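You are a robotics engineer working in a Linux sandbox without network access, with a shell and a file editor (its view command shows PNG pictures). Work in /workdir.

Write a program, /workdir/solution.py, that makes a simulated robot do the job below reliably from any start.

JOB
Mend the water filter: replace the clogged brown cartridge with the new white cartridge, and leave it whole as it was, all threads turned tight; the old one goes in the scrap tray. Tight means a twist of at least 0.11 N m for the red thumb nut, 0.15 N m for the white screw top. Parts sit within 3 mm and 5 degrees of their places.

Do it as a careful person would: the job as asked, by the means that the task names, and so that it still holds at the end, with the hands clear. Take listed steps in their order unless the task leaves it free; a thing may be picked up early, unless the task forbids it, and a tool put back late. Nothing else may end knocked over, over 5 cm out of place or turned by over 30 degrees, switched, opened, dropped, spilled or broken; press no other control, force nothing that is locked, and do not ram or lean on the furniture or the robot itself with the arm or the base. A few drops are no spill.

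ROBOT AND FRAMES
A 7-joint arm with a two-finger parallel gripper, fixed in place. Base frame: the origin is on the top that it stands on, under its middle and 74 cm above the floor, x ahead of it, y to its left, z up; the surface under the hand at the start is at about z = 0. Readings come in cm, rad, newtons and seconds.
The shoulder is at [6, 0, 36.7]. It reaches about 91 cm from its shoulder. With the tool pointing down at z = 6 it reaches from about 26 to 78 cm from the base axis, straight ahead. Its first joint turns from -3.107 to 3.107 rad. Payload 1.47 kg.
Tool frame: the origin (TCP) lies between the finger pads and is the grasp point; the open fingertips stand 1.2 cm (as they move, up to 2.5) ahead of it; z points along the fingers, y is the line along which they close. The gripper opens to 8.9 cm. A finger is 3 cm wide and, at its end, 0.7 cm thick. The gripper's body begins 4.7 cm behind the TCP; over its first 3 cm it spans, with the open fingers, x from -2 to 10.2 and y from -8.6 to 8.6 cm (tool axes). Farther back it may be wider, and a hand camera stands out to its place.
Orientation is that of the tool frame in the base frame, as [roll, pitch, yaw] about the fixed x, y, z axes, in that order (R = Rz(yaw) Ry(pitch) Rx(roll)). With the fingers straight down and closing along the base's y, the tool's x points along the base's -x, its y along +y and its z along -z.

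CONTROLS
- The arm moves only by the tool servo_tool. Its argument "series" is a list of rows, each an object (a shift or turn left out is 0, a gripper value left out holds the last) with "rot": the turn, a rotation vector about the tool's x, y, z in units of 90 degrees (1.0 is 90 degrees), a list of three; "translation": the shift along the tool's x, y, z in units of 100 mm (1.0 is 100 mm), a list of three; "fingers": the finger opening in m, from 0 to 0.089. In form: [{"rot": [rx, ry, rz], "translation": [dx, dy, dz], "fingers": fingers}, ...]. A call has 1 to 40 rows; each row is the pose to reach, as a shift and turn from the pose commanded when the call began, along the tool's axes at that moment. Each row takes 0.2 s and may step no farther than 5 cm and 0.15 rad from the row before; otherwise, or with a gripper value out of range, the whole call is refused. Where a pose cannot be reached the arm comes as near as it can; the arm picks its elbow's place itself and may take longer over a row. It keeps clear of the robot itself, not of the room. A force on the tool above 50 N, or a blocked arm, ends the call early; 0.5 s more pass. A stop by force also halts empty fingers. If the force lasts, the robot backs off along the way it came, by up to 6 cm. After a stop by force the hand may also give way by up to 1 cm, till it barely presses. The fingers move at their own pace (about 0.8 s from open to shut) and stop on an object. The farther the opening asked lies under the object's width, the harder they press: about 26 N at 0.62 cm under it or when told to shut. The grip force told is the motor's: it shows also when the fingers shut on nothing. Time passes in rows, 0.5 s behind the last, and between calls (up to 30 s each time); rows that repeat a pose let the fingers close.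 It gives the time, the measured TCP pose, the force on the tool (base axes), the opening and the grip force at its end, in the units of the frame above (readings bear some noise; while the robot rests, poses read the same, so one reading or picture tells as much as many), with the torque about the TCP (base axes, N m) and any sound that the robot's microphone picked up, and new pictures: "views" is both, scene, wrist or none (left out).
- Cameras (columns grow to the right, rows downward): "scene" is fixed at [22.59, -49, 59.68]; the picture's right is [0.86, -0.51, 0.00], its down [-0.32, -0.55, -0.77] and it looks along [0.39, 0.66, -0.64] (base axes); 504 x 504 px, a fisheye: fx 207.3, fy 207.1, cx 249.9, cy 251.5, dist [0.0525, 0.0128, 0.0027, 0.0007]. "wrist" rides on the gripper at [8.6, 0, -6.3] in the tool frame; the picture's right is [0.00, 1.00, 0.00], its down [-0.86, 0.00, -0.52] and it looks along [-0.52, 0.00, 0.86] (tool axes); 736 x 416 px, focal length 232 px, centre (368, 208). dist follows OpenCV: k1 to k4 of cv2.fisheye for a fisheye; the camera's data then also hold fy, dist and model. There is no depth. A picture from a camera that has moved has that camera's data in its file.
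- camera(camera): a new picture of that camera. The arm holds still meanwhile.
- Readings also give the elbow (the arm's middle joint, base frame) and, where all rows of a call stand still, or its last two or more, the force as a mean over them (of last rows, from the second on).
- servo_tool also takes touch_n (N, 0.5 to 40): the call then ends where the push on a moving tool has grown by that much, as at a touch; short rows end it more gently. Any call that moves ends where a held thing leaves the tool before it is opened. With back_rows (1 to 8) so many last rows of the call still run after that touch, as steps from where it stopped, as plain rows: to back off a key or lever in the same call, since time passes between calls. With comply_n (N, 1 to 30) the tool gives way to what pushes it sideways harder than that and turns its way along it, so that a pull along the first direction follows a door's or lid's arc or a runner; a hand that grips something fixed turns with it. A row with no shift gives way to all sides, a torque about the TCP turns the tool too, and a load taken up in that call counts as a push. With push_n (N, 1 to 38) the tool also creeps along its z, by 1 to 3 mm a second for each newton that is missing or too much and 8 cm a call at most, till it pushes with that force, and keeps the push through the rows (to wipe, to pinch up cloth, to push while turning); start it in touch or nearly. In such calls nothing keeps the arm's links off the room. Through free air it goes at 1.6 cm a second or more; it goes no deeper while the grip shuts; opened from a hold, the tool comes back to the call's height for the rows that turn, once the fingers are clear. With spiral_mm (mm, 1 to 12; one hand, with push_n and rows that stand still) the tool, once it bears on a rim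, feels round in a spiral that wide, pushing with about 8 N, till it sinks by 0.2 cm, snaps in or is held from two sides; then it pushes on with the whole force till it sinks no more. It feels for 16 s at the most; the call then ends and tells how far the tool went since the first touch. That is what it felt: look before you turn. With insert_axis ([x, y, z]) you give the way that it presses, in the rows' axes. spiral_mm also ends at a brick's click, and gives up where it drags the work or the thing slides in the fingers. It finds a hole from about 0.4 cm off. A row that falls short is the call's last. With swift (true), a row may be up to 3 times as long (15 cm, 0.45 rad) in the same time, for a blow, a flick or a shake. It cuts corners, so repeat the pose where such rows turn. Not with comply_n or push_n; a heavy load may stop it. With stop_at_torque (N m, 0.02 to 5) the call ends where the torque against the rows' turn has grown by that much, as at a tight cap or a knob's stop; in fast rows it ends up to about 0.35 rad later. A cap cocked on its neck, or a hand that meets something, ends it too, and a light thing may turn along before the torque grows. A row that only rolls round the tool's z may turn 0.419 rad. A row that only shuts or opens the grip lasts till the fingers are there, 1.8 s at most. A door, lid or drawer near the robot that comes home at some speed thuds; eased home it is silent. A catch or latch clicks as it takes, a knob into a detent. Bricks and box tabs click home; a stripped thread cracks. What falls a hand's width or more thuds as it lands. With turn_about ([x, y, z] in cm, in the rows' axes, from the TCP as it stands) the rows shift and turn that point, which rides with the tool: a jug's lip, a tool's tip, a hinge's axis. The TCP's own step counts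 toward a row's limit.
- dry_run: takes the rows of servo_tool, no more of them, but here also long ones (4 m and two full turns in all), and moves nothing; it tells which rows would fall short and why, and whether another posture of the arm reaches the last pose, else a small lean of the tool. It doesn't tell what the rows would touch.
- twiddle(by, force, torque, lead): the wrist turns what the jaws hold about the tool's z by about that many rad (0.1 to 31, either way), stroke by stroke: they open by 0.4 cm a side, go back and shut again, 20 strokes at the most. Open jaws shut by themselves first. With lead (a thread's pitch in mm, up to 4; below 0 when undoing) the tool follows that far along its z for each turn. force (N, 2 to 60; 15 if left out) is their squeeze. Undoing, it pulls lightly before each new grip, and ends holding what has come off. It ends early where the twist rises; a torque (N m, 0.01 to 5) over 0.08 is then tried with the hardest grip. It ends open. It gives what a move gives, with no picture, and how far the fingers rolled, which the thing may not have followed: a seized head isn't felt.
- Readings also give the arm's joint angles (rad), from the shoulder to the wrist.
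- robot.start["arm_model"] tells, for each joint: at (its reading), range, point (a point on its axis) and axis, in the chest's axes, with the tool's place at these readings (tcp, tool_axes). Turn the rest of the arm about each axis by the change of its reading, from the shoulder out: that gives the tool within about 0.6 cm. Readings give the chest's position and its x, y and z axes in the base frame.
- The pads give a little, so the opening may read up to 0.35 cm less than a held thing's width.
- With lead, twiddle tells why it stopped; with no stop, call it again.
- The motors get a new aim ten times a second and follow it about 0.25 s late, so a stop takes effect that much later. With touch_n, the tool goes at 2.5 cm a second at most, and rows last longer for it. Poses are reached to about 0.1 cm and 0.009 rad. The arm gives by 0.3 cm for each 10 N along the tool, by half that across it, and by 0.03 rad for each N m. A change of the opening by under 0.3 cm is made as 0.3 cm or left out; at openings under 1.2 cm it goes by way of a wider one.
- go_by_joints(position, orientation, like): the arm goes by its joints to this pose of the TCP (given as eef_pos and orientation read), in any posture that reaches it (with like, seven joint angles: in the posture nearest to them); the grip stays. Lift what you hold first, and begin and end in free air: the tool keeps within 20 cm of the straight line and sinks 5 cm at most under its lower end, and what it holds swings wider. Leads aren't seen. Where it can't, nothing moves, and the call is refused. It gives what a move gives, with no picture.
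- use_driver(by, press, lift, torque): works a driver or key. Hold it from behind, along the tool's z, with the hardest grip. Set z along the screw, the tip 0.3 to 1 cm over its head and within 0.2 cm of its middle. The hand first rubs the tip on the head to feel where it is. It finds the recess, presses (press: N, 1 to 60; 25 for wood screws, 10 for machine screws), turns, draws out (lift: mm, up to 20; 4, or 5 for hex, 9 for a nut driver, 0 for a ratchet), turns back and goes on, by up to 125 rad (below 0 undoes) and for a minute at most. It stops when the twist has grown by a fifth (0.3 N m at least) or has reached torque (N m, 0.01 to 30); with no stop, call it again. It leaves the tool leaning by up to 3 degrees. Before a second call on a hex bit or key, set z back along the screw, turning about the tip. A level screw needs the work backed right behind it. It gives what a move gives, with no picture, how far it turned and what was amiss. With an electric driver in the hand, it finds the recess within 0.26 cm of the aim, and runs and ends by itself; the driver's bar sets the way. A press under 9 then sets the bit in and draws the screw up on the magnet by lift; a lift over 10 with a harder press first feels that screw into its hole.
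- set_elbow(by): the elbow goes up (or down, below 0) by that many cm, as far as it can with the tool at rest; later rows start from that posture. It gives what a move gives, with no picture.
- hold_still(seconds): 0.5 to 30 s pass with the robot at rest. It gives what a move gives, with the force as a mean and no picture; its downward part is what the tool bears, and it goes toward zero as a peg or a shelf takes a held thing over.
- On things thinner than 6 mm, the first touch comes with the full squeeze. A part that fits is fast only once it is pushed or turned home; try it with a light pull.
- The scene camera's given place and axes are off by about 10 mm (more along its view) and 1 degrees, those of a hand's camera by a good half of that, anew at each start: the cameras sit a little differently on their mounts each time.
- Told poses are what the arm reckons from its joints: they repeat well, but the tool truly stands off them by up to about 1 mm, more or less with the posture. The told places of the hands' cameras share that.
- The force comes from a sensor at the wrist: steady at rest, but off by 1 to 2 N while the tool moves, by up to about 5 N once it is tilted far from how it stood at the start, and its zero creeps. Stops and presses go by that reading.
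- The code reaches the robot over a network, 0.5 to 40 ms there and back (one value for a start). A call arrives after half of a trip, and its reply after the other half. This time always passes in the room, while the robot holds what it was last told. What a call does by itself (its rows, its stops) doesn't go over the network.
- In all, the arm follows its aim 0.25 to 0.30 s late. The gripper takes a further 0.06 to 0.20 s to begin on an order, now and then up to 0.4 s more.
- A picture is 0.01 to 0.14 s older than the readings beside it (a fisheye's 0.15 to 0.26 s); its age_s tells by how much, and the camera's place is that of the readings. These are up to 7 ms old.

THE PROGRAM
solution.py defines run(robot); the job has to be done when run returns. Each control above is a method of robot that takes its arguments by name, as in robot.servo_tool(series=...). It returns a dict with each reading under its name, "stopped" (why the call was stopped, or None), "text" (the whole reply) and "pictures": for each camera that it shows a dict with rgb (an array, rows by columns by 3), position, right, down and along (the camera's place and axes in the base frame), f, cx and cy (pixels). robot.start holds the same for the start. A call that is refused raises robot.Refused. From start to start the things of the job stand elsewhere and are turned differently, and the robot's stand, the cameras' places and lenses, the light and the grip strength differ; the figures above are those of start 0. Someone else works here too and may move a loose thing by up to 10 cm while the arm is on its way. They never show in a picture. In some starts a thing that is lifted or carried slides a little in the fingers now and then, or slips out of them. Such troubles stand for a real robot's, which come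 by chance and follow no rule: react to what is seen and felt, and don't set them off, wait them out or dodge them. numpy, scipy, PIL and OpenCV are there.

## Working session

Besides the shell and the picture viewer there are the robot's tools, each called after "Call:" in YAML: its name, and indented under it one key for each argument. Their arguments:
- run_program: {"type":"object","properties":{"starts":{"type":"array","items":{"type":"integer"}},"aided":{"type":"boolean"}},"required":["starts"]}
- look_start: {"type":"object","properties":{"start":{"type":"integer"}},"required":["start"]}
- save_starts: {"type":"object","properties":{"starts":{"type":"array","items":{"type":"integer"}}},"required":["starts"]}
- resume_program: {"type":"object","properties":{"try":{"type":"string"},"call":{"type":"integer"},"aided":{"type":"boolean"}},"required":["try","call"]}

Start 0 reads:
time_s: 0.0
eef_pos: [1.21, -40.97, 29.39]
orientation: [-3.14, 0.0, -3.142]
contact_force: [0.0, 0.0, -0.1]
ft_torque: [0.0, 0.0, 0.0]
gripper_width: 8.88
gripper_force: 0.0
joint angles: [-1.773, -0.154, 0.084, 2.307, 0.016, 0.984, 1.442]
elbow: [6.31, -0.8, 66.49]
chest position: [0.01, 0.0, 36.7]
chest axes: [[1.0, 0.0, 0.0], [0.0, 1.0, 0.0], [0.0, 0.0, 1.0]]
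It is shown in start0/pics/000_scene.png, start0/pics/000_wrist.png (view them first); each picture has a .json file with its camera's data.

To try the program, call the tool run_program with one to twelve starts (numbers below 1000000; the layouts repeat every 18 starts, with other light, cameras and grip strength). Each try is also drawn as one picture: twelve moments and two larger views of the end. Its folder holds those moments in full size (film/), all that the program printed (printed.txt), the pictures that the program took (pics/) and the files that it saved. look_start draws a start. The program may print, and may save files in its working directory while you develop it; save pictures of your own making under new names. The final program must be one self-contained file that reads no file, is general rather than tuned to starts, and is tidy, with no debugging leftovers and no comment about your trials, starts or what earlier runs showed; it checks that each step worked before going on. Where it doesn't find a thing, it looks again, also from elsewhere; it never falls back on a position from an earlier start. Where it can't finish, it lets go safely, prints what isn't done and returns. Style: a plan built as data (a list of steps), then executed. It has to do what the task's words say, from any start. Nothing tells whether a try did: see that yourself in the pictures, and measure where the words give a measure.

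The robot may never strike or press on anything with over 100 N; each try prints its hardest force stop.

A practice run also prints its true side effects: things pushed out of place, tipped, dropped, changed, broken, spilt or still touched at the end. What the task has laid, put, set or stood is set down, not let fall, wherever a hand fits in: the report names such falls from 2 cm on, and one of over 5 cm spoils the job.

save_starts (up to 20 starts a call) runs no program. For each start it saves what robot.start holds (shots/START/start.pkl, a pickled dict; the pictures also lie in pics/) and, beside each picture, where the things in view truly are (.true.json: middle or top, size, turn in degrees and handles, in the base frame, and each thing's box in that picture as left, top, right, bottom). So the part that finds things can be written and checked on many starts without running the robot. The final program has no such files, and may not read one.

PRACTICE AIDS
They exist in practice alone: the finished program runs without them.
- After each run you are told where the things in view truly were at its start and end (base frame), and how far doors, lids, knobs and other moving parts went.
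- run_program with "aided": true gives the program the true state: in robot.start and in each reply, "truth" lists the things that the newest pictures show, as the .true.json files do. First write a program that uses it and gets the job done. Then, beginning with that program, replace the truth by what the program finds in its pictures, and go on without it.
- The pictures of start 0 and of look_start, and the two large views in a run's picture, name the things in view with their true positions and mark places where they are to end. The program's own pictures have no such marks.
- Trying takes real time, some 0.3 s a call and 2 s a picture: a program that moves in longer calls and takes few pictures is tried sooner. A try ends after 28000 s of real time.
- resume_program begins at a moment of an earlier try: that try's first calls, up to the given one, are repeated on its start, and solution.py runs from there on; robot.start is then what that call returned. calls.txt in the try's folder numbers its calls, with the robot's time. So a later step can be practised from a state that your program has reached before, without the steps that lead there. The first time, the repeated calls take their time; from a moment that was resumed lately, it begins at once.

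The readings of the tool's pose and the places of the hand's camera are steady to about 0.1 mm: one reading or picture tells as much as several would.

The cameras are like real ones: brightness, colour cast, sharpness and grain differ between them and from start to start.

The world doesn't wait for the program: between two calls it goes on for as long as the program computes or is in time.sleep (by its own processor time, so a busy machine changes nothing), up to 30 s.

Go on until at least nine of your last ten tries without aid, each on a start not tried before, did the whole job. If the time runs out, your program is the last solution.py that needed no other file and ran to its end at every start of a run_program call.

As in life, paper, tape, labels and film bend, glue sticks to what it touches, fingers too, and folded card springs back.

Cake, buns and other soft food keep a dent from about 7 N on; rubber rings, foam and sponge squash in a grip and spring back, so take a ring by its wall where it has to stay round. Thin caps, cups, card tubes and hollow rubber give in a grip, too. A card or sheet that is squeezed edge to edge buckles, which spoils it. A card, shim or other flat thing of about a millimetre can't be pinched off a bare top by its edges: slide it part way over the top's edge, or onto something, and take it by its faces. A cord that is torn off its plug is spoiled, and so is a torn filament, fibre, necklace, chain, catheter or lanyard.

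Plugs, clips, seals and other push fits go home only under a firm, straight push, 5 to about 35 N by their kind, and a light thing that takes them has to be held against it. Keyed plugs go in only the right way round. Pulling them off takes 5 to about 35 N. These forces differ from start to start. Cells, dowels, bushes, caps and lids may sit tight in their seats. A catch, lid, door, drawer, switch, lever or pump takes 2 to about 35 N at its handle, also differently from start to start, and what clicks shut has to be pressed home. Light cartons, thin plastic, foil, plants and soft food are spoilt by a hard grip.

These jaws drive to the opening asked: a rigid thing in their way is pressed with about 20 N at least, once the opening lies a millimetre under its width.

```bash
cd /workdir; ls -laR . | head -50; cat start0/pics/*.json; nproc; free -g; python3 -c "import cv2, scipy, numpy; print(cv2.__version__, scipy.__version__, numpy.__version__)"; pip list 2>/dev/null
```

```text
.:
total 16
drwxr-xr-x  4 agent agent 4096 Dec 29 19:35 .
drwxr-xr-x 22 root  root  4096 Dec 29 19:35 ..
drwxr-xr-x  2 agent agent 4096 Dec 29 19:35 pics
drwxr-xr-x  3 agent agent 4096 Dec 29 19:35 start0

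./pics:
total 8
drwxr-xr-x 2 agent agent 4096 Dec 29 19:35 .
drwxr-xr-x 4 agent agent 4096 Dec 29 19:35 ..

./start0:
total 12
drwxr-xr-x 3 agent agent 4096 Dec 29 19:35 .
drwxr-xr-x 4 agent agent 4096 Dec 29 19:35 ..
drwxr-xr-x 2 agent agent 4096 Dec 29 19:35 pics

./start0/pics:
total 816
drwxr-xr-x 2 agent agent   4096 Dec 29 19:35 .
drwxr-xr-x 3 agent agent   4096 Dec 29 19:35 ..
-rw-r--r-- 1 agent agent    270 Jan  1  1970 000_scene.json
-rw-r--r-- 1 agent agent 352893 Jan  1  1970 000_scene.png
-rw-r--r-- 1 agent agent    190 Jan  1  1970 000_wrist.json
-rw-r--r-- 1 agent agent 462483 Jan  1  1970 000_wrist.png
{"position": [22.59, -49.0, 59.68], "right": [0.8605, -0.5094, 0.0], "down": [-0.3237, -0.5467, -0.7722], "along": [0.3934, 0.6645, -0.6353], "f": 207.3, "cx": 249.9, "cy": 251.5, "fy": 207.1, "dist": [0.0525, 0.0128, 0.0027, 0.0007], "model": "fisheye", "age_s": 0.258}{"position": [-7.4, -40.94, 35.77], "right": [0.0003, 1.0, -0.0021], "down": [0.855, 0.0008, 0.5186], "along": [0.5186, -0.0019, -0.855], "f": 232.1, "cx": 368.0, "cy": 208.0, "age_s": 0.03}2
               total        used        free      shared  buff/cache   available
Mem:               3           0           3           0           0           3
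Swap:              0           0           0
4.12.0 1.16.1 2.3.5
```

View /workdir/start0/pics/000_scene.png

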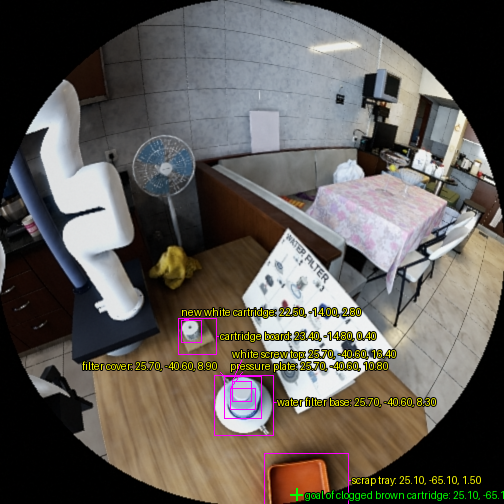

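View /workdir/start0/pics/000_wrist.png

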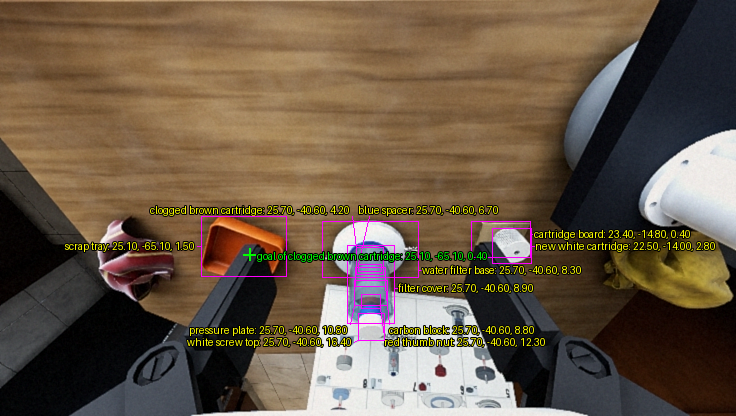

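Call:
save_starts:
  starts: [0,1,2,3,4,5,6,7,8,9,10,11,12,13,14,15,16,17]

```text
shots/0: start.pkl, pics/000_scene.true.json, pics/000_wrist.true.json
shots/1: start.pkl, pics/000_scene.true.json, pics/000_wrist.true.json
shots/2: start.pkl, pics/000_scene.true.json, pics/000_wrist.true.json
shots/3: start.pkl, pics/000_scene.true.json, pics/000_wrist.true.json
shots/4: start.pkl, pics/000_scene.true.json, pics/000_wrist.true.json
shots/5: start.pkl, pics/000_scene.true.json, pics/000_wrist.true.json
shots/6: start.pkl, pics/000_scene.true.json, pics/000_wrist.true.json
shots/7: start.pkl, pics/000_scene.true.json, pics/000_wrist.true.json
shots/8: start.pkl, pics/000_scene.true.json, pics/000_wrist.true.json
shots/9: start.pkl, pics/000_scene.true.json, pics/000_wrist.true.json
shots/10: start.pkl, pics/000_scene.true.json, pics/000_wrist.true.json
shots/11: start.pkl, pics/000_scene.true.json, pics/000_wrist.true.json
shots/12: start.pkl, pics/000_scene.true.json, pics/000_wrist.true.json
shots/13: start.pkl, pics/000_scene.true.json, pics/000_wrist.true.json
shots/14: start.pkl, pics/000_scene.true.json, pics/000_wrist.true.json
shots/15: start.pkl, pics/000_scene.true.json, pics/000_wrist.true.json
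shots/16: start.pkl, pics/000_scene.true.json, pics/000_wrist.true.json
shots/17: start.pkl, pics/000_scene.true.json, pics/000_wrist.true.json
```

```bash
cd /workdir; ls shots/0 shots/0/pics; cat shots/0/pics/*.true.json; python3 -c "
import pickle
s=pickle.load(open('shots/0/start.pkl','rb'))
for k,v in s.items():
    if k=='pictures':
        for c,p in v.items(): print(c,{a:(b if a!='rgb' else b.shape) for a,b in p.items()})
    else: print(k,':',v)
"
```

```text
shots/0:
pics
start.pkl

shots/0/pics:
000_scene.json
000_scene.png
000_scene.true.json
000_wrist.json
000_wrist.png
000_wrist.true.json
{"time_s": 0.0, "things": [{"name": "water filter base", "centre": [25.7, -40.6, 8.3], "size": [19.2, 14.4, 16.6], "yaw": -84.0, "tilt": 0, "foot_top_z": [0.0, 16.6], "box": [214, 375, 273, 435]}, {"name": "new white cartridge", "centre": [22.5, -14.0, 2.8], "size": [5.0, 5.0, 4.0], "yaw": -95.0, "tilt": 0, "foot_top_z": [0.8, 4.8], "box": [181, 320, 201, 342]}, {"name": "blue spacer", "centre": [25.7, -40.6, 6.7], "size": [4.4, 4.4, 1.1], "yaw": -84.0, "tilt": 0, "foot_top_z": [6.2, 7.3]}, {"name": "carbon block", "centre": [25.7, -40.6, 8.8], "size": [5.0, 5.0, 3.0], "yaw": -84.0, "tilt": 0, "foot_top_z": [7.3, 10.3]}, {"name": "pressure plate", "centre": [25.7, -40.6, 10.8], "size": [5.4, 5.4, 1.1], "yaw": -84.0, "tilt": 0, "foot_top_z": [10.3, 11.4], "box": [230, 388, 255, 409]}, {"name": "filter cover", "centre": [25.7, -40.6, 8.9], "size": [7.2, 7.2, 13.3], "yaw": -84.0, "tilt": 0, "foot_top_z": [2.2, 15.5], "box": [224, 376, 261, 418]}, {"name": "red thumb nut", "centre": [25.7, -40.6, 12.3], "size": [3.0, 3.0, 1.9], "yaw": -84.0, "tilt": 0, "foot_top_z": [11.4, 13.3]}, {"name": "white screw top", "centre": [25.7, -40.6, 16.4], "size": [3.6, 3.6, 1.8], "yaw": -84.0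, "tilt": 0, "foot_top_z": [15.5, 17.3], "box": [232, 381, 251, 401]}, {"name": "clogged brown cartridge", "centre": [25.7, -40.6, 4.2], "size": [5.0, 5.0, 4.0], "yaw": -84.0, "tilt": 0, "foot_top_z": [2.2, 6.2]}, {"name": "filter scrap", "top": [25.1, -65.1, 0.4], "size": [12.4, 12.4], "yaw": -119.0}, {"name": "scrap tray", "centre": [25.1, -65.1, 1.5], "size": [13.0, 13.0, 3.0], "yaw": -119.0, "tilt": 0, "foot_top_z": [0.0, 3.0], "box": [264, 453, 348, 509]}, {"name": "cartridge board", "centre": [23.4, -14.8, 0.4], "size": [9.0, 9.0, 0.8], "yaw": -90.0, "tilt": 0, "foot_top_z": [0.0, 0.8], "box": [178, 318, 216, 354]}]}{"time_s": 0.0, "things": [{"name": "water filter base", "centre": [25.7, -40.6, 8.3], "size": [19.2, 14.4, 16.6], "yaw": -84.0, "tilt": 0, "foot_top_z": [0.0, 16.6], "box": [322, 221, 418, 277]}, {"name": "new white cartridge", "centre": [22.5, -14.0, 2.8], "size": [5.0, 5.0, 4.0], "yaw": -95.0, "tilt": 0, "foot_top_z": [0.8, 4.8], "box": [492, 228, 531, 263]}, {"name": "blue spacer", "centre": [25.7, -40.6, 6.7], "size": [4.4, 4.4, 1.1], "yaw": -84.0, "tilt": 0, "foot_top_z": [6.2, 7.3], "box": [358, 264, 381, 271]}, {"name": "carbon block", "centre": [25.7, -40.6, 8.8], "size": [5.0, 5.0, 3.0], "yaw": -84.0, "tilt": 0, "foot_top_z": [7.3, 10.3], "box": [355, 267, 385, 286]}, {"name": "pressure plate", "centre": [25.7, -40.6, 10.8], "size": [5.4, 5.4, 1.1], "yaw": -84.0, "tilt": 0, "foot_top_z": [10.3, 11.4], "box": [354, 280, 387, 305]}, {"name": "filter cover", "centre": [25.7, -40.6, 8.9], "size": [7.2, 7.2, 13.3], "yaw": -84.0, "tilt": 0, "foot_top_z": [2.2, 15.5], "box": [347, 245, 394, 323]}, {"name": "red thumb nut", "centre": [25.7, -40.6, 12.3], "size": [3.0, 3.0, 1.9], "yaw": -84.0, "tilt": 0, "foot_top_z": [11.4, 13.3], "box": [361, 294, 380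, 308]}, {"name": "white screw top", "centre": [25.7, -40.6, 16.4], "size": [3.6, 3.6, 1.8], "yaw": -84.0, "tilt": 0, "foot_top_z": [15.5, 17.3], "box": [358, 313, 384, 340]}, {"name": "clogged brown cartridge", "centre": [25.7, -40.6, 4.2], "size": [5.0, 5.0, 4.0], "yaw": -84.0, "tilt": 0, "foot_top_z": [2.2, 6.2], "box": [356, 247, 383, 274]}, {"name": "filter scrap", "top": [25.1, -65.1, 0.4], "size": [12.4, 12.4], "yaw": -119.0}, {"name": "scrap tray", "centre": [25.1, -65.1, 1.5], "size": [13.0, 13.0, 3.0], "yaw": -119.0, "tilt": 0, "foot_top_z": [0.0, 3.0], "box": [201, 216, 286, 276]}, {"name": "cartridge board", "centre": [23.4, -14.8, 0.4], "size": [9.0, 9.0, 0.8], "yaw": -90.0, "tilt": 0, "foot_top_z": [0.0, 0.8], "box": [471, 221, 530, 257]}]}stopped : None
text : time_s: 0.0
eef_pos: [1.21, -40.97, 29.39]
orientation: [-3.14, 0.0, -3.142]
contact_force: [0.0, 0.0, -0.1]
ft_torque: [0.0, 0.0, 0.0]
gripper_width: 8.88
gripper_force: 0.0
joint angles: [-1.773, -0.154, 0.084, 2.307, 0.016, 0.984, 1.442]
elbow: [6.31, -0.8, 66.49]
chest position: [0.01, 0.0, 36.7]
chest axes: [[1.0, 0.0, 0.0], [0.0, 1.0, 0.0], [0.0, 0.0, 1.0]]
time_s : 0.0
eef_pos : [1.21, -40.97, 29.39]
orientation : [-3.14, 0.0, -3.142]
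contact_force : [0.0, 0.0, -0.1]
ft_torque : [0.0, 0.0, 0.0]
gripper_width : 8.88
gripper_force : 0.0
joint angles : [-1.773, -0.154, 0.084, 2.307, 0.016, 0.984, 1.442]
elbow : [6.31, -0.8, 66.49]
chest position : [0.01, 0.0, 36.7]
chest axes : [[1.0, 0.0, 0.0], [0.0, 1.0, 0.0], [0.0, 0.0, 1.0]]
scene {'position': array([ 22.59, -49.  ,  59.68]), 'right': array([ 0.8605, -0.5094,  0.    ]), 'down': array([-0.3237, -0.5467, -0.7722]), 'along': array([ 0.3934,  0.6645, -0.6353]), 'f': 207.3, 'cx': 249.9, 'cy': 251.5, 'fy': 207.1, 'dist': array([0.0525, 0.0128, 0.0027, 0.0007]), 'model': 'fisheye', 'age_s': 0.258, 'rgb': (504, 504, 3)}
wrist {'position': array([ -7.4 , -40.94,  35.77]), 'right': array([ 3.0e-04,  1.0e+00, -2.1e-03]), 'down': array([8.550e-01, 8.000e-04, 5.186e-01]), 'along': array([ 0.5186, -0.0019, -0.855 ]), 'f': 232.1, 'cx': 368.0, 'cy': 208.0, 'age_s': 0.03, 'rgb': (416, 736, 3)}
arm_model : {'at': [-1.7736, -0.15341, 0.0829, 2.30698, 0.01641, 0.98506, 1.44147], 'range': [[-3.05433, 3.05433], [-2.02458, 2.05949], [-3.05433, 3.05433], [-0.05236, 3.15905], [-3.05433, 3.05433], [-1.65806, 3.10669], [-3.05433, 3.05433]], 'point': [[6.0, 0.0, 0.0], [6.0, 0.0, 0.0], [6.9, 4.38, 28.96], [6.29, -0.77, 29.76], [2.17, -33.36, 17.36], [2.17, -33.36, 17.36], [1.19, -40.92, 7.68]], 'axis': [[0.0, 0.0, 1.0], [0.9795, -0.2014, 0.0], [0.0308, 0.1496, 0.9883], [0.9926, -0.1205, -0.0127], [-0.1075, -0.8277, -0.5509], [0.9916, -0.1294, 0.001], [0.0007, -0.0025, -1.0]], 'slides': [False, False, False, False, False, False, False], 'tcp': [1.2, -40.96, -7.3], 'tool_axes': [[-1.0, 0.0004, -0.0007], [0.0004, 1.0, -0.0025], [0.0007, -0.0025, -1.0]]}
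```

```bash
cd /workdir; python3 -c "
import pickle,json,numpy as np
from PIL import Image
for i in range(18):
    s=pickle.load(open(f'shots/{i}/start.pkl','rb'))
    th={}
    for c in ['scene','wrist']:
        for t in json.load(open(f'shots/{i}/pics/000_{c}.true.json'))['things']: th[t['name']]=t
    print('START',i,s['eef_pos'],s['orientation'],s['joint angles'],'scene',s['pictures']['scene']['position'], 'f',s['pictures']['wrist']['f'])
    for n,t in th.items():
        print('   ',n,t.get('centre',t.get('top')),t['size'],t['yaw'],t.get('foot_top_z'))
"
```

```text
START 0 [1.21, -40.97, 29.39] [-3.14, 0.0, -3.142] [-1.773, -0.154, 0.084, 2.307, 0.016, 0.984, 1.442] scene [ 22.59 -49.    59.68] f 232.1
    water filter base [25.7, -40.6, 8.3] [19.2, 14.4, 16.6] -84.0 [0.0, 16.6]
    new white cartridge [22.5, -14.0, 2.8] [5.0, 5.0, 4.0] -95.0 [0.8, 4.8]
    blue spacer [25.7, -40.6, 6.7] [4.4, 4.4, 1.1] -84.0 [6.2, 7.3]
    carbon block [25.7, -40.6, 8.8] [5.0, 5.0, 3.0] -84.0 [7.3, 10.3]
    pressure plate [25.7, -40.6, 10.8] [5.4, 5.4, 1.1] -84.0 [10.3, 11.4]
    filter cover [25.7, -40.6, 8.9] [7.2, 7.2, 13.3] -84.0 [2.2, 15.5]
    red thumb nut [25.7, -40.6, 12.3] [3.0, 3.0, 1.9] -84.0 [11.4, 13.3]
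    white screw top [25.7, -40.6, 16.4] [3.6, 3.6, 1.8] -84.0 [15.5, 17.3]
    clogged brown cartridge [25.7, -40.6, 4.2] [5.0, 5.0, 4.0] -84.0 [2.2, 6.2]
    filter scrap [25.1, -65.1, 0.4] [12.4, 12.4] -119.0 None
    scrap tray [25.1, -65.1, 1.5] [13.0, 13.0, 3.0] -119.0 [0.0, 3.0]
    cartridge board [23.4, -14.8, 0.4] [9.0, 9.0, 0.8] -90.0 [0.0, 0.8]
START 1 [-6.97, 38.87, 36.5] [3.138, 0.0, -3.14] [1.765, -0.227, 0.117, 2.169, 0.028, 1.196, -1.274] scene [ 4.87 48.85 59.67] f 232.1
    water filter base [18.2, 31.3, 8.3] [19.2, 14.4, 16.6] 64.0 [0.0, 16.6]
    new white cartridge [25.6, 11.3, 2.8] [5.0, 5.0, 4.0] 3.0 [0.8, 4.8]
    blue spacer [18.2, 31.3, 6.7] [4.4, 4.4, 1.1] 64.0 [6.2, 7.3]
    carbon block [18.2, 31.3, 8.8] [5.0, 5.0, 3.0] 64.0 [7.3, 10.3]
    pressure plate [18.2, 31.3, 10.8] [5.4, 5.4, 1.1] 64.0 [10.3, 11.4]
    filter cover [18.2, 31.3, 8.9] [7.2, 7.2, 13.3] 64.0 [2.2, 15.5]
    red thumb nut [18.2, 31.3, 12.3] [3.0, 3.0, 1.9] 64.0 [11.4, 13.3]
    white screw top [18.2, 31.3, 16.4] [3.6, 3.6, 1.8] 64.0 [15.5, 17.3]
    clogged brown cartridge [18.2, 31.3, 4.2] [5.0, 5.0, 4.0] 64.0 [2.2, 6.2]
    filter scrap [27.1, 52.3, 0.4] [12.4, 12.4] 84.0 None
    water filter leaflet [-5.3, 50.3, 13.3] [42.0, 19.3, 26.5] 95.0 [0.0, 26.5]
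START 2 [11.46, -37.65, 31.84] [-3.14, -0.002, -3.141] [-1.525, -0.291, 0.093, 2.365, 0.028, 1.065, 1.691] scene [ 23.04 -49.88  59.56] f 232.1
    water filter base [34.0, -40.7, 8.3] [19.2, 14.4, 16.6] -94.0 [0.0, 16.6]
    new white cartridge [24.0, -11.0, 2.6] [5.0, 5.0, 4.0] 30.0 [-0.3, 5.6]
    blue spacer [34.0, -40.7, 6.7] [4.4, 4.4, 1.1] -94.0 [6.2, 7.3]
    carbon block [34.0, -40.7, 8.8] [5.0, 5.0, 3.0] -94.0 [7.3, 10.3]
    pressure plate [34.0, -40.7, 10.8] [5.4, 5.4, 1.1] -94.0 [10.3, 11.4]
    filter cover [34.0, -40.7, 8.9] [7.2, 7.2, 13.3] -94.0 [2.2, 15.5]
    red thumb nut [34.0, -40.7, 12.3] [3.0, 3.0, 1.9] -94.0 [11.4, 13.3]
    white screw top [34.0, -40.7, 16.4] [3.6, 3.6, 1.8] -94.0 [15.5, 17.3]
    clogged brown cartridge [34.0, -40.7, 4.2] [5.0, 5.0, 4.0] -94.0 [2.2, 6.2]
    filter scrap [21.4, -65.1, 0.4] [12.4, 12.4] -101.0 None
    cartridge board [21.9, -16.3, 0.4] [9.0, 9.0, 0.8] -91.0 [0.0, 0.8]
    scrap tray [21.4, -65.1, 1.5] [13.0, 13.0, 3.0] -101.0 [0.0, 3.0]
START 3 [39.31, -30.4, 31.56] [-3.14, 0.0, 3.14] [-0.784, -0.049, 0.044, 2.131, 0.002, 1.058, 2.403] scene [21.5  48.58 76.61] f 232.1
    water filter base [30.9, -38.9, 8.3] [19.2, 14.4, 16.6] -83.0 [0.0, 16.6]
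    new white cartridge [25.2, -11.4, 2.5] [5.0, 5.0, 4.0] 170.0 [0.0, 5.0]
    carbon block [30.9, -38.9, 8.8] [5.0, 5.0, 3.0] -83.0 [7.3, 10.3]
    pressure plate [30.9, -38.9, 10.8] [5.4, 5.4, 1.1] -83.0 [10.3, 11.4]
    filter cover [30.9, -38.9, 8.9] [7.2, 7.2, 13.3] -83.0 [2.2, 15.5]
    red thumb nut [30.9, -38.9, 12.3] [3.0, 3.0, 1.9] -83.0 [11.4, 13.3]
    white screw top [30.9, -38.9, 16.4] [3.6, 3.6, 1.8] -83.0 [15.5, 17.3]
    clogged brown cartridge [30.9, -38.9, 4.2] [5.0, 5.0, 4.0] -83.0 [2.2, 6.2]
    filter scrap [23.6, -64.3, 0.4] [12.4, 12.4] -62.0 None
    water filter leaflet [53.4, -26.2, 13.3] [42.0, 19.3, 26.5] -95.0 [0.0, 26.5]
    cartridge board [21.2, -17.1, 0.4] [9.0, 9.0, 0.8] -96.0 [0.0, 0.8]
START 4 [44.92, -11.19, 36.62] [3.141, 0.0, -3.141] [-1.768, -0.822, 1.115, 2.124, 0.721, 1.487, 2.246] scene [ 22.   -64.28  75.31] f 232.1
    water filter base [30.2, -38.3, 8.3] [19.2, 14.4, 16.6] -118.0 [0.0, 16.6]
    new white cartridge [19.0, -20.2, 2.6] [5.0, 5.0, 4.0] -75.0 [-0.2, 5.5]
    blue spacer [30.2, -38.3, 6.7] [4.4, 4.4, 1.1] -118.0 [6.2, 7.3]
    carbon block [30.2, -38.3, 8.8] [5.0, 5.0, 3.0] -118.0 [7.3, 10.3]
    pressure plate [30.2, -38.3, 10.8] [5.4, 5.4, 1.1] -118.0 [10.3, 11.4]
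    filter cover [30.2, -38.3, 8.9] [7.2, 7.2, 13.3] -118.0 [2.2, 15.5]
    red thumb nut [30.2, -38.3, 12.3] [3.0, 3.0, 1.9] -118.0 [11.4, 13.3]
    white screw top [30.2, -38.3, 16.4] [3.6, 3.6, 1.8] -118.0 [15.5, 17.3]
    clogged brown cartridge [30.2, -38.3, 4.2] [5.0, 5.0, 4.0] -118.0 [2.2, 6.2]
    filter scrap [23.5, -63.4, 0.4] [12.4, 12.4] -65.0 None
    water filter leaflet [55.2, -32.4, 13.3] [42.0, 19.3, 26.5] -85.0 [0.0, 26.5]
    cartridge board [21.4, -15.0, 0.4] [9.0, 9.0, 0.8] -93.0 [0.0, 0.8]
START 5 [23.49, -36.2, 38.77] [-3.141, 0.0, 3.14] [-1.229, -0.258, 0.096, 2.135, 0.026, 1.265, 2.0] scene [  5.99 -49.11  59.92] f 232.1
    water filter base [30.9, -39.5, 8.3] [19.2, 14.4, 16.6] -88.0 [0.0, 16.6]
    new white cartridge [15.9, -12.2, 2.7] [5.0, 5.0, 4.0] -8.0 [-0.3, 5.6]
    carbon block [30.9, -39.5, 8.8] [5.0, 5.0, 3.0] -88.0 [7.3, 10.3]
    pressure plate [30.9, -39.5, 10.8] [5.4, 5.4, 1.1] -88.0 [10.3, 11.4]
    filter cover [30.9, -39.5, 8.9] [7.2, 7.2, 13.3] -88.0 [2.2, 15.5]
    red thumb nut [30.9, -39.5, 12.3] [3.0, 3.0, 1.9] -88.0 [11.4, 13.3]
    white screw top [30.9, -39.5, 16.4] [3.6, 3.6, 1.8] -88.0 [15.5, 17.3]
    clogged brown cartridge [30.9, -39.5, 4.2] [5.0, 5.0, 4.0] -88.0 [2.2, 6.2]
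    filter scrap [21.1, -61.1, 0.4] [12.4, 12.4] -87.0 None
    water filter leaflet [52.5, -38.2, 13.3] [42.0, 19.3, 26.5] -95.0 [0.0, 26.5]
    cartridge board [21.0, -16.5, 0.4] [9.0, 9.0, 0.8] -83.0 [0.0, 0.8]
START 6 [33.14, 38.6, 31.54] [-3.141, 0.0, -3.14] [0.852, 0.019, 0.106, 2.054, -0.003, 1.068, -2.183] scene [ 39.09 -64.55  75.52] f 232.1
    water filter base [32.5, 31.3, 8.3] [19.2, 14.4, 16.6] 124.0 [0.0, 16.6]
    new white cartridge [32.4, 6.4, 2.8] [5.0, 5.0, 4.0] 16.0 [0.8, 4.8]
    carbon block [32.5, 31.3, 8.8] [5.0, 5.0, 3.0] 124.0 [7.3, 10.3]
    pressure plate [32.5, 31.3, 10.8] [5.4, 5.4, 1.1] 124.0 [10.3, 11.4]
    filter cover [32.5, 31.3, 8.9] [7.2, 7.2, 13.3] 124.0 [2.2, 15.5]
    red thumb nut [32.5, 31.3, 12.3] [3.0, 3.0, 1.9] 124.0 [11.4, 13.3]
    white screw top [32.5, 31.3, 16.4] [3.6, 3.6, 1.8] 124.0 [15.5, 17.3]
    clogged brown cartridge [32.5, 31.3, 4.2] [5.0, 5.0, 4.0] 124.0 [2.2, 6.2]
    filter scrap [27.9, 59.4, 0.4] [12.4, 12.4] 108.0 None
    scrap tray [27.9, 59.4, 1.5] [13.0, 13.0, 3.0] 108.0 [0.0, 3.0]
    water filter leaflet [0.1, 43.5, 13.3] [42.0, 19.3, 26.5] 110.0 [0.0, 26.5]
    cartridge board [27.9, 9.2, 0.4] [9.0, 9.0, 0.8] 98.0 [0.0, 0.8]
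START 7 [15.37, -50.85, 32.03] [-3.142, 0.0, 3.141] [-1.344, 0.162, -0.047, 1.862, 0.009, 1.117, 1.747] scene [21.13 64.08 59.82] f 232.1
    water filter base [27.5, -43.9, 8.3] [19.2, 14.4, 16.6] -95.0 [0.0, 16.6]
    new white cartridge [24.6, -21.4, 2.8] [5.0, 5.0, 4.0] -105.0 [0.8, 4.8]
    carbon block [27.5, -43.9, 8.8] [5.0, 5.0, 3.0] -95.0 [7.3, 10.3]
    pressure plate [27.5, -43.9, 10.8] [5.4, 5.4, 1.1] -95.0 [10.3, 11.4]
    filter cover [27.5, -43.9, 8.9] [7.2, 7.2, 13.3] -95.0 [2.2, 15.5]
    red thumb nut [27.5, -43.9, 12.3] [3.0, 3.0, 1.9] -95.0 [11.4, 13.3]
    white screw top [27.5, -43.9, 16.4] [3.6, 3.6, 1.8] -95.0 [15.5, 17.3]
    clogged brown cartridge [27.5, -43.9, 4.2] [5.0, 5.0, 4.0] -95.0 [2.2, 6.2]
    filter scrap [25.1, -68.7, 0.4] [12.4, 12.4] -103.0 None
    scrap tray [25.1, -68.7, 1.5] [13.0, 13.0, 3.0] -103.0 [0.0, 3.0]
    cartridge board [21.2, -25.2, 0.4] [9.0, 9.0, 0.8] -86.0 [0.0, 0.8]
    water filter leaflet [53.1, -46.6, 13.3] [42.0, 19.3, 26.5] -79.0 [0.0, 26.5]
START 8 [22.12, 45.04, 36.13] [3.142, 0.0, -3.14] [1.105, 0.009, 0.122, 1.932, -0.002, 1.201, -1.915] scene [ 39.26 -64.48  75.43] f 232.1
    water filter base [28.8, 34.6, 8.3] [19.2, 14.4, 16.6] 68.0 [0.0, 16.6]
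    new white cartridge [31.4, 10.0, 2.8] [5.0, 5.0, 4.0] -44.0 [0.8, 4.8]
    carbon block [28.8, 34.6, 8.8] [5.0, 5.0, 3.0] 68.0 [7.3, 10.3]
    pressure plate [28.8, 34.6, 10.8] [5.4, 5.4, 1.1] 68.0 [10.3, 11.4]
    filter cover [28.8, 34.6, 8.9] [7.2, 7.2, 13.3] 68.0 [2.2, 15.5]
    red thumb nut [28.8, 34.6, 12.3] [3.0, 3.0, 1.9] 68.0 [11.4, 13.3]
    white screw top [28.8, 34.6, 16.4] [3.6, 3.6, 1.8] 68.0 [15.5, 17.3]
    clogged brown cartridge [28.8, 34.6, 4.2] [5.0, 5.0, 4.0] 68.0 [2.2, 6.2]
    filter scrap [27.4, 55.4, 0.4] [12.4, 12.4] 83.0 None
    scrap tray [27.4, 55.4, 1.5] [13.0, 13.0, 3.0] 83.0 [0.0, 3.0]
    water filter leaflet [-3.1, 66.5, 13.3] [42.0, 19.3, 26.5] 101.0 [0.0, 26.5]
START 9 [1.28, 39.93, 35.44] [-3.142, 0.0, 3.138] [1.611, -0.243, 0.07, 2.217, 0.019, 1.168, -1.466] scene [ 39.41 -48.62  60.82] f 232.1
    water filter base [17.2, 34.9, 8.3] [19.2, 14.4, 16.6] 38.0 [0.0, 16.6]
    new white cartridge [25.7, 11.2, 2.8] [5.0, 5.0, 4.0] -125.0 [0.8, 4.8]
    carbon block [17.2, 34.9, 8.8] [5.0, 5.0, 3.0] 38.0 [7.3, 10.3]
    pressure plate [17.2, 34.9, 10.8] [5.4, 5.4, 1.1] 38.0 [10.3, 11.4]
    filter cover [17.2, 34.9, 8.9] [7.2, 7.2, 13.3] 38.0 [2.2, 15.5]
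    red thumb nut [17.2, 34.9, 12.3] [3.0, 3.0, 1.9] 38.0 [11.4, 13.3]
    white screw top [17.2, 34.9, 16.4] [3.6, 3.6, 1.8] 38.0 [15.5, 17.3]
    clogged brown cartridge [17.2, 34.9, 4.2] [5.0, 5.0, 4.0] 38.0 [2.2, 6.2]
    filter scrap [25.4, 64.3, 0.4] [12.4, 12.4] 93.0 None
    water filter leaflet [-6.3, 48.3, 13.3] [42.0, 19.3, 26.5] 89.0 [0.0, 26.5]
START 10 [3.08, -48.53, 34.16] [-3.141, 0.0, -3.141] [-1.613, 0.045, -0.019, 1.946, 0.0, 1.15, 1.511] scene [ 22.71 -63.93  75.85] f 232.1
    water filter base [30.4, -45.7, 8.3] [19.2, 14.4, 16.6] -75.0 [0.0, 16.6]
    new white cartridge [22.8, -26.4, 2.8] [5.0, 5.0, 4.0] 99.0 [0.8, 4.8]
    blue spacer [30.4, -45.7, 6.7] [4.4, 4.4, 1.1] -75.0 [6.2, 7.3]
    carbon block [30.4, -45.7, 8.8] [5.0, 5.0, 3.0] -75.0 [7.3, 10.3]
    pressure plate [30.4, -45.7, 10.8] [5.4, 5.4, 1.1] -75.0 [10.3, 11.4]
    filter cover [30.4, -45.7, 8.9] [7.2, 7.2, 13.3] -75.0 [2.2, 15.5]
    red thumb nut [30.4, -45.7, 12.3] [3.0, 3.0, 1.9] -75.0 [11.4, 13.3]
    white screw top [30.4, -45.7, 16.4] [3.6, 3.6, 1.8] -75.0 [15.5, 17.3]
    clogged brown cartridge [30.4, -45.7, 4.2] [5.0, 5.0, 4.0] -75.0 [2.2, 6.2]
    filter scrap [21.6, -67.8, 0.4] [12.4, 12.4] -108.0 None
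    scrap tray [21.6, -67.8, 1.5] [13.0, 13.0, 3.0] -108.0 [0.0, 3.0]
    cartridge board [20.7, -24.8, 0.4] [9.0, 9.0, 0.8] -93.0 [0.0, 0.8]
START 11 [0.82, 41.79, 34.72] [3.142, 0.002, 3.142] [1.585, -0.175, 0.103, 2.169, 0.017, 1.147, -1.463] scene [21.65 49.62 75.22] f 232.1
    water filter base [21.1, 40.7, 8.3] [19.2, 14.4, 16.6] 49.0 [0.0, 16.6]
    new white cartridge [30.1, 11.0, 2.8] [5.0, 5.0, 4.0] 78.0 [0.8, 4.8]
    blue spacer [21.1, 40.7, 6.7] [4.4, 4.4, 1.1] 49.0 [6.2, 7.3]
    carbon block [21.1, 40.7, 8.8] [5.0, 5.0, 3.0] 49.0 [7.3, 10.3]
    pressure plate [21.1, 40.7, 10.8] [5.4, 5.4, 1.1] 49.0 [10.3, 11.4]
    filter cover [21.1, 40.7, 8.9] [7.2, 7.2, 13.3] 49.0 [2.2, 15.5]
    red thumb nut [21.1, 40.7, 12.3] [3.0, 3.0, 1.9] 49.0 [11.4, 13.3]
    white screw top [21.1, 40.7, 16.4] [3.6, 3.6, 1.8] 49.0 [15.5, 17.3]
    clogged brown cartridge [21.1, 40.7, 4.2] [5.0, 5.0, 4.0] 49.0 [2.2, 6.2]
    filter scrap [25.2, 62.5, 0.4] [12.4, 12.4] 105.0 None
    water filter leaflet [-3.9, 43.8, 13.3] [42.0, 19.3, 26.5] 96.0 [0.0, 26.5]
START 12 [13.52, 45.71, 35.6] [3.142, 0.0, -3.141] [1.295, -0.038, 0.112, 2.002, 0.005, 1.18, -1.737] scene [38.64 64.66 60.08] f 232.1
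    water filter base [15.7, 36.5, 8.3] [19.2, 14.4, 16.6] 64.0 [0.0, 16.6]
    new white cartridge [28.5, 11.0, 2.8] [5.0, 5.0, 4.0] 134.0 [0.8, 4.8]
    carbon block [15.7, 36.5, 8.8] [5.0, 5.0, 3.0] 64.0 [7.3, 10.3]
    pressure plate [15.7, 36.5, 10.8] [5.4, 5.4, 1.1] 64.0 [10.3, 11.4]
    filter cover [15.7, 36.5, 8.9] [7.2, 7.2, 13.3] 64.0 [2.2, 15.5]
    red thumb nut [15.7, 36.5, 12.3] [3.0, 3.0, 1.9] 64.0 [11.4, 13.3]
    white screw top [15.7, 36.5, 16.4] [3.6, 3.6, 1.8] 64.0 [15.5, 17.3]
    clogged brown cartridge [15.7, 36.5, 4.2] [5.0, 5.0, 4.0] 64.0 [2.2, 6.2]
    filter scrap [30.5, 59.5, 0.4] [12.4, 12.4] 91.0 None
    water filter leaflet [-7.3, 57.3, 13.3] [42.0, 19.3, 26.5] 101.0 [0.0, 26.5]
    scrap tray [30.5, 59.5, 1.5] [13.0, 13.0, 3.0] 91.0 [0.0, 3.0]
START 13 [-9.14, -49.08, 39.4] [3.141, 0.0, -3.14] [-1.829, 0.119, -0.044, 1.707, 0.005, 1.318, 1.265] scene [  5.79 -64.09  75.74] f 232.1
    water filter base [30.0, -47.7, 8.3] [19.2, 14.4, 16.6] 70.0 [0.0, 16.6]
    new white cartridge [30.7, -71.0, 2.8] [5.0, 5.0, 4.0] -103.0 [0.8, 4.8]
    blue spacer [30.0, -47.7, 6.7] [4.4, 4.4, 1.1] 70.0 [6.2, 7.3]
    carbon block [30.0, -47.7, 8.8] [5.0, 5.0, 3.0] 70.0 [7.3, 10.3]
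    pressure plate [30.0, -47.7, 10.8] [5.4, 5.4, 1.1] 70.0 [10.3, 11.4]
    filter cover [30.0, -47.7, 8.9] [7.2, 7.2, 13.3] 70.0 [2.2, 15.5]
    red thumb nut [30.0, -47.7, 12.3] [3.0, 3.0, 1.9] 70.0 [11.4, 13.3]
    white screw top [30.0, -47.7, 16.4] [3.6, 3.6, 1.8] 70.0 [15.5, 17.3]
    clogged brown cartridge [30.0, -47.7, 4.2] [5.0, 5.0, 4.0] 70.0 [2.2, 6.2]
    filter scrap [29.9, -19.2, 0.4] [12.4, 12.4] 111.0 None
    water filter leaflet [0.5, -55.8, 13.3] [42.0, 19.3, 26.5] 92.0 [0.0, 26.5]
START 14 [27.74, 25.32, 31.9] [3.14, 0.002, -3.138] [0.726, -0.464, 0.122, 2.503, 0.061, 1.098, -2.337] scene [ 21.27 -49.31  59.52] f 232.1
    water filter base [26.5, 34.4, 8.3] [19.2, 14.4, 16.6] 81.0 [0.0, 16.6]
    new white cartridge [32.8, 18.4, 2.8] [5.0, 5.0, 4.0] 158.0 [0.8, 4.8]
    carbon block [26.5, 34.4, 8.8] [5.0, 5.0, 3.0] 81.0 [7.3, 10.3]
    pressure plate [26.5, 34.4, 10.8] [5.4, 5.4, 1.1] 81.0 [10.3, 11.4]
    filter cover [26.5, 34.4, 8.9] [7.2, 7.2, 13.3] 81.0 [2.2, 15.5]
    red thumb nut [26.5, 34.4, 12.3] [3.0, 3.0, 1.9] 81.0 [11.4, 13.3]
    white screw top [26.5, 34.4, 16.4] [3.6, 3.6, 1.8] 81.0 [15.5, 17.3]
    clogged brown cartridge [26.5, 34.4, 4.2] [5.0, 5.0, 4.0] 81.0 [2.2, 6.2]
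    filter scrap [25.6, 58.0, 0.4] [12.4, 12.4] 78.0 None
    cartridge board [28.5, 15.7, 0.4] [9.0, 9.0, 0.8] 90.0 [0.0, 0.8]
START 15 [44.83, -11.57, 35.76] [3.14, 0.002, 3.141] [-1.777, -0.82, 1.129, 2.143, 0.73, 1.464, 2.234] scene [ 22.88 -49.86  75.42] f 232.1
    water filter base [30.5, -44.4, 8.3] [19.2, 14.4, 16.6] -136.0 [0.0, 16.6]
    new white cartridge [23.1, -25.1, 2.8] [5.0, 5.0, 4.0] -133.0 [0.8, 4.8]
    blue spacer [30.5, -44.4, 6.7] [4.4, 4.4, 1.1] -136.0 [6.2, 7.3]
    carbon block [30.5, -44.4, 8.8] [5.0, 5.0, 3.0] -136.0 [7.3, 10.3]
    pressure plate [30.5, -44.4, 10.8] [5.4, 5.4, 1.1] -136.0 [10.3, 11.4]
    filter cover [30.5, -44.4, 8.9] [7.2, 7.2, 13.3] -136.0 [2.2, 15.5]
    red thumb nut [30.5, -44.4, 12.3] [3.0, 3.0, 1.9] -136.0 [11.4, 13.3]
    white screw top [30.5, -44.4, 16.4] [3.6, 3.6, 1.8] -136.0 [15.5, 17.3]
    clogged brown cartridge [30.5, -44.4, 4.2] [5.0, 5.0, 4.0] -136.0 [2.2, 6.2]
    filter scrap [22.0, -66.6, 0.4] [12.4, 12.4] -78.0 NoneTraceback (most recent call last):
  File "<string>", line 11, in <module>
    print('   ',n,t.get('centre',t.get('top')),t['size'],t['yaw'],t.get('foot_top_z'))
                                               ~^^^^^^^^
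KeyError: 'size'
```

```bash
cd /workdir; mkdir -p v; python3 -c "
import pickle,json,numpy as np
from PIL import Image
S=[pickle.load(open(f'shots/{i}/start.pkl','rb')) for i in range(18)]
for k in range(2):
    im=np.vstack([np.hstack([S[k*9+r*3+c]['pictures']['scene']['rgb'] for c in range(3)]) for r in range(3)])
    Image.fromarray(im).save(f'v/sc{k}.png')
    im=np.vstack([np.hstack([S[k*9+r*3+c]['pictures']['wrist']['rgb'] for c in range(3)]) for r in range(3)])
    Image.fromarray(im).save(f'v/wr{k}.png')
"
```

```text
(no output)
```

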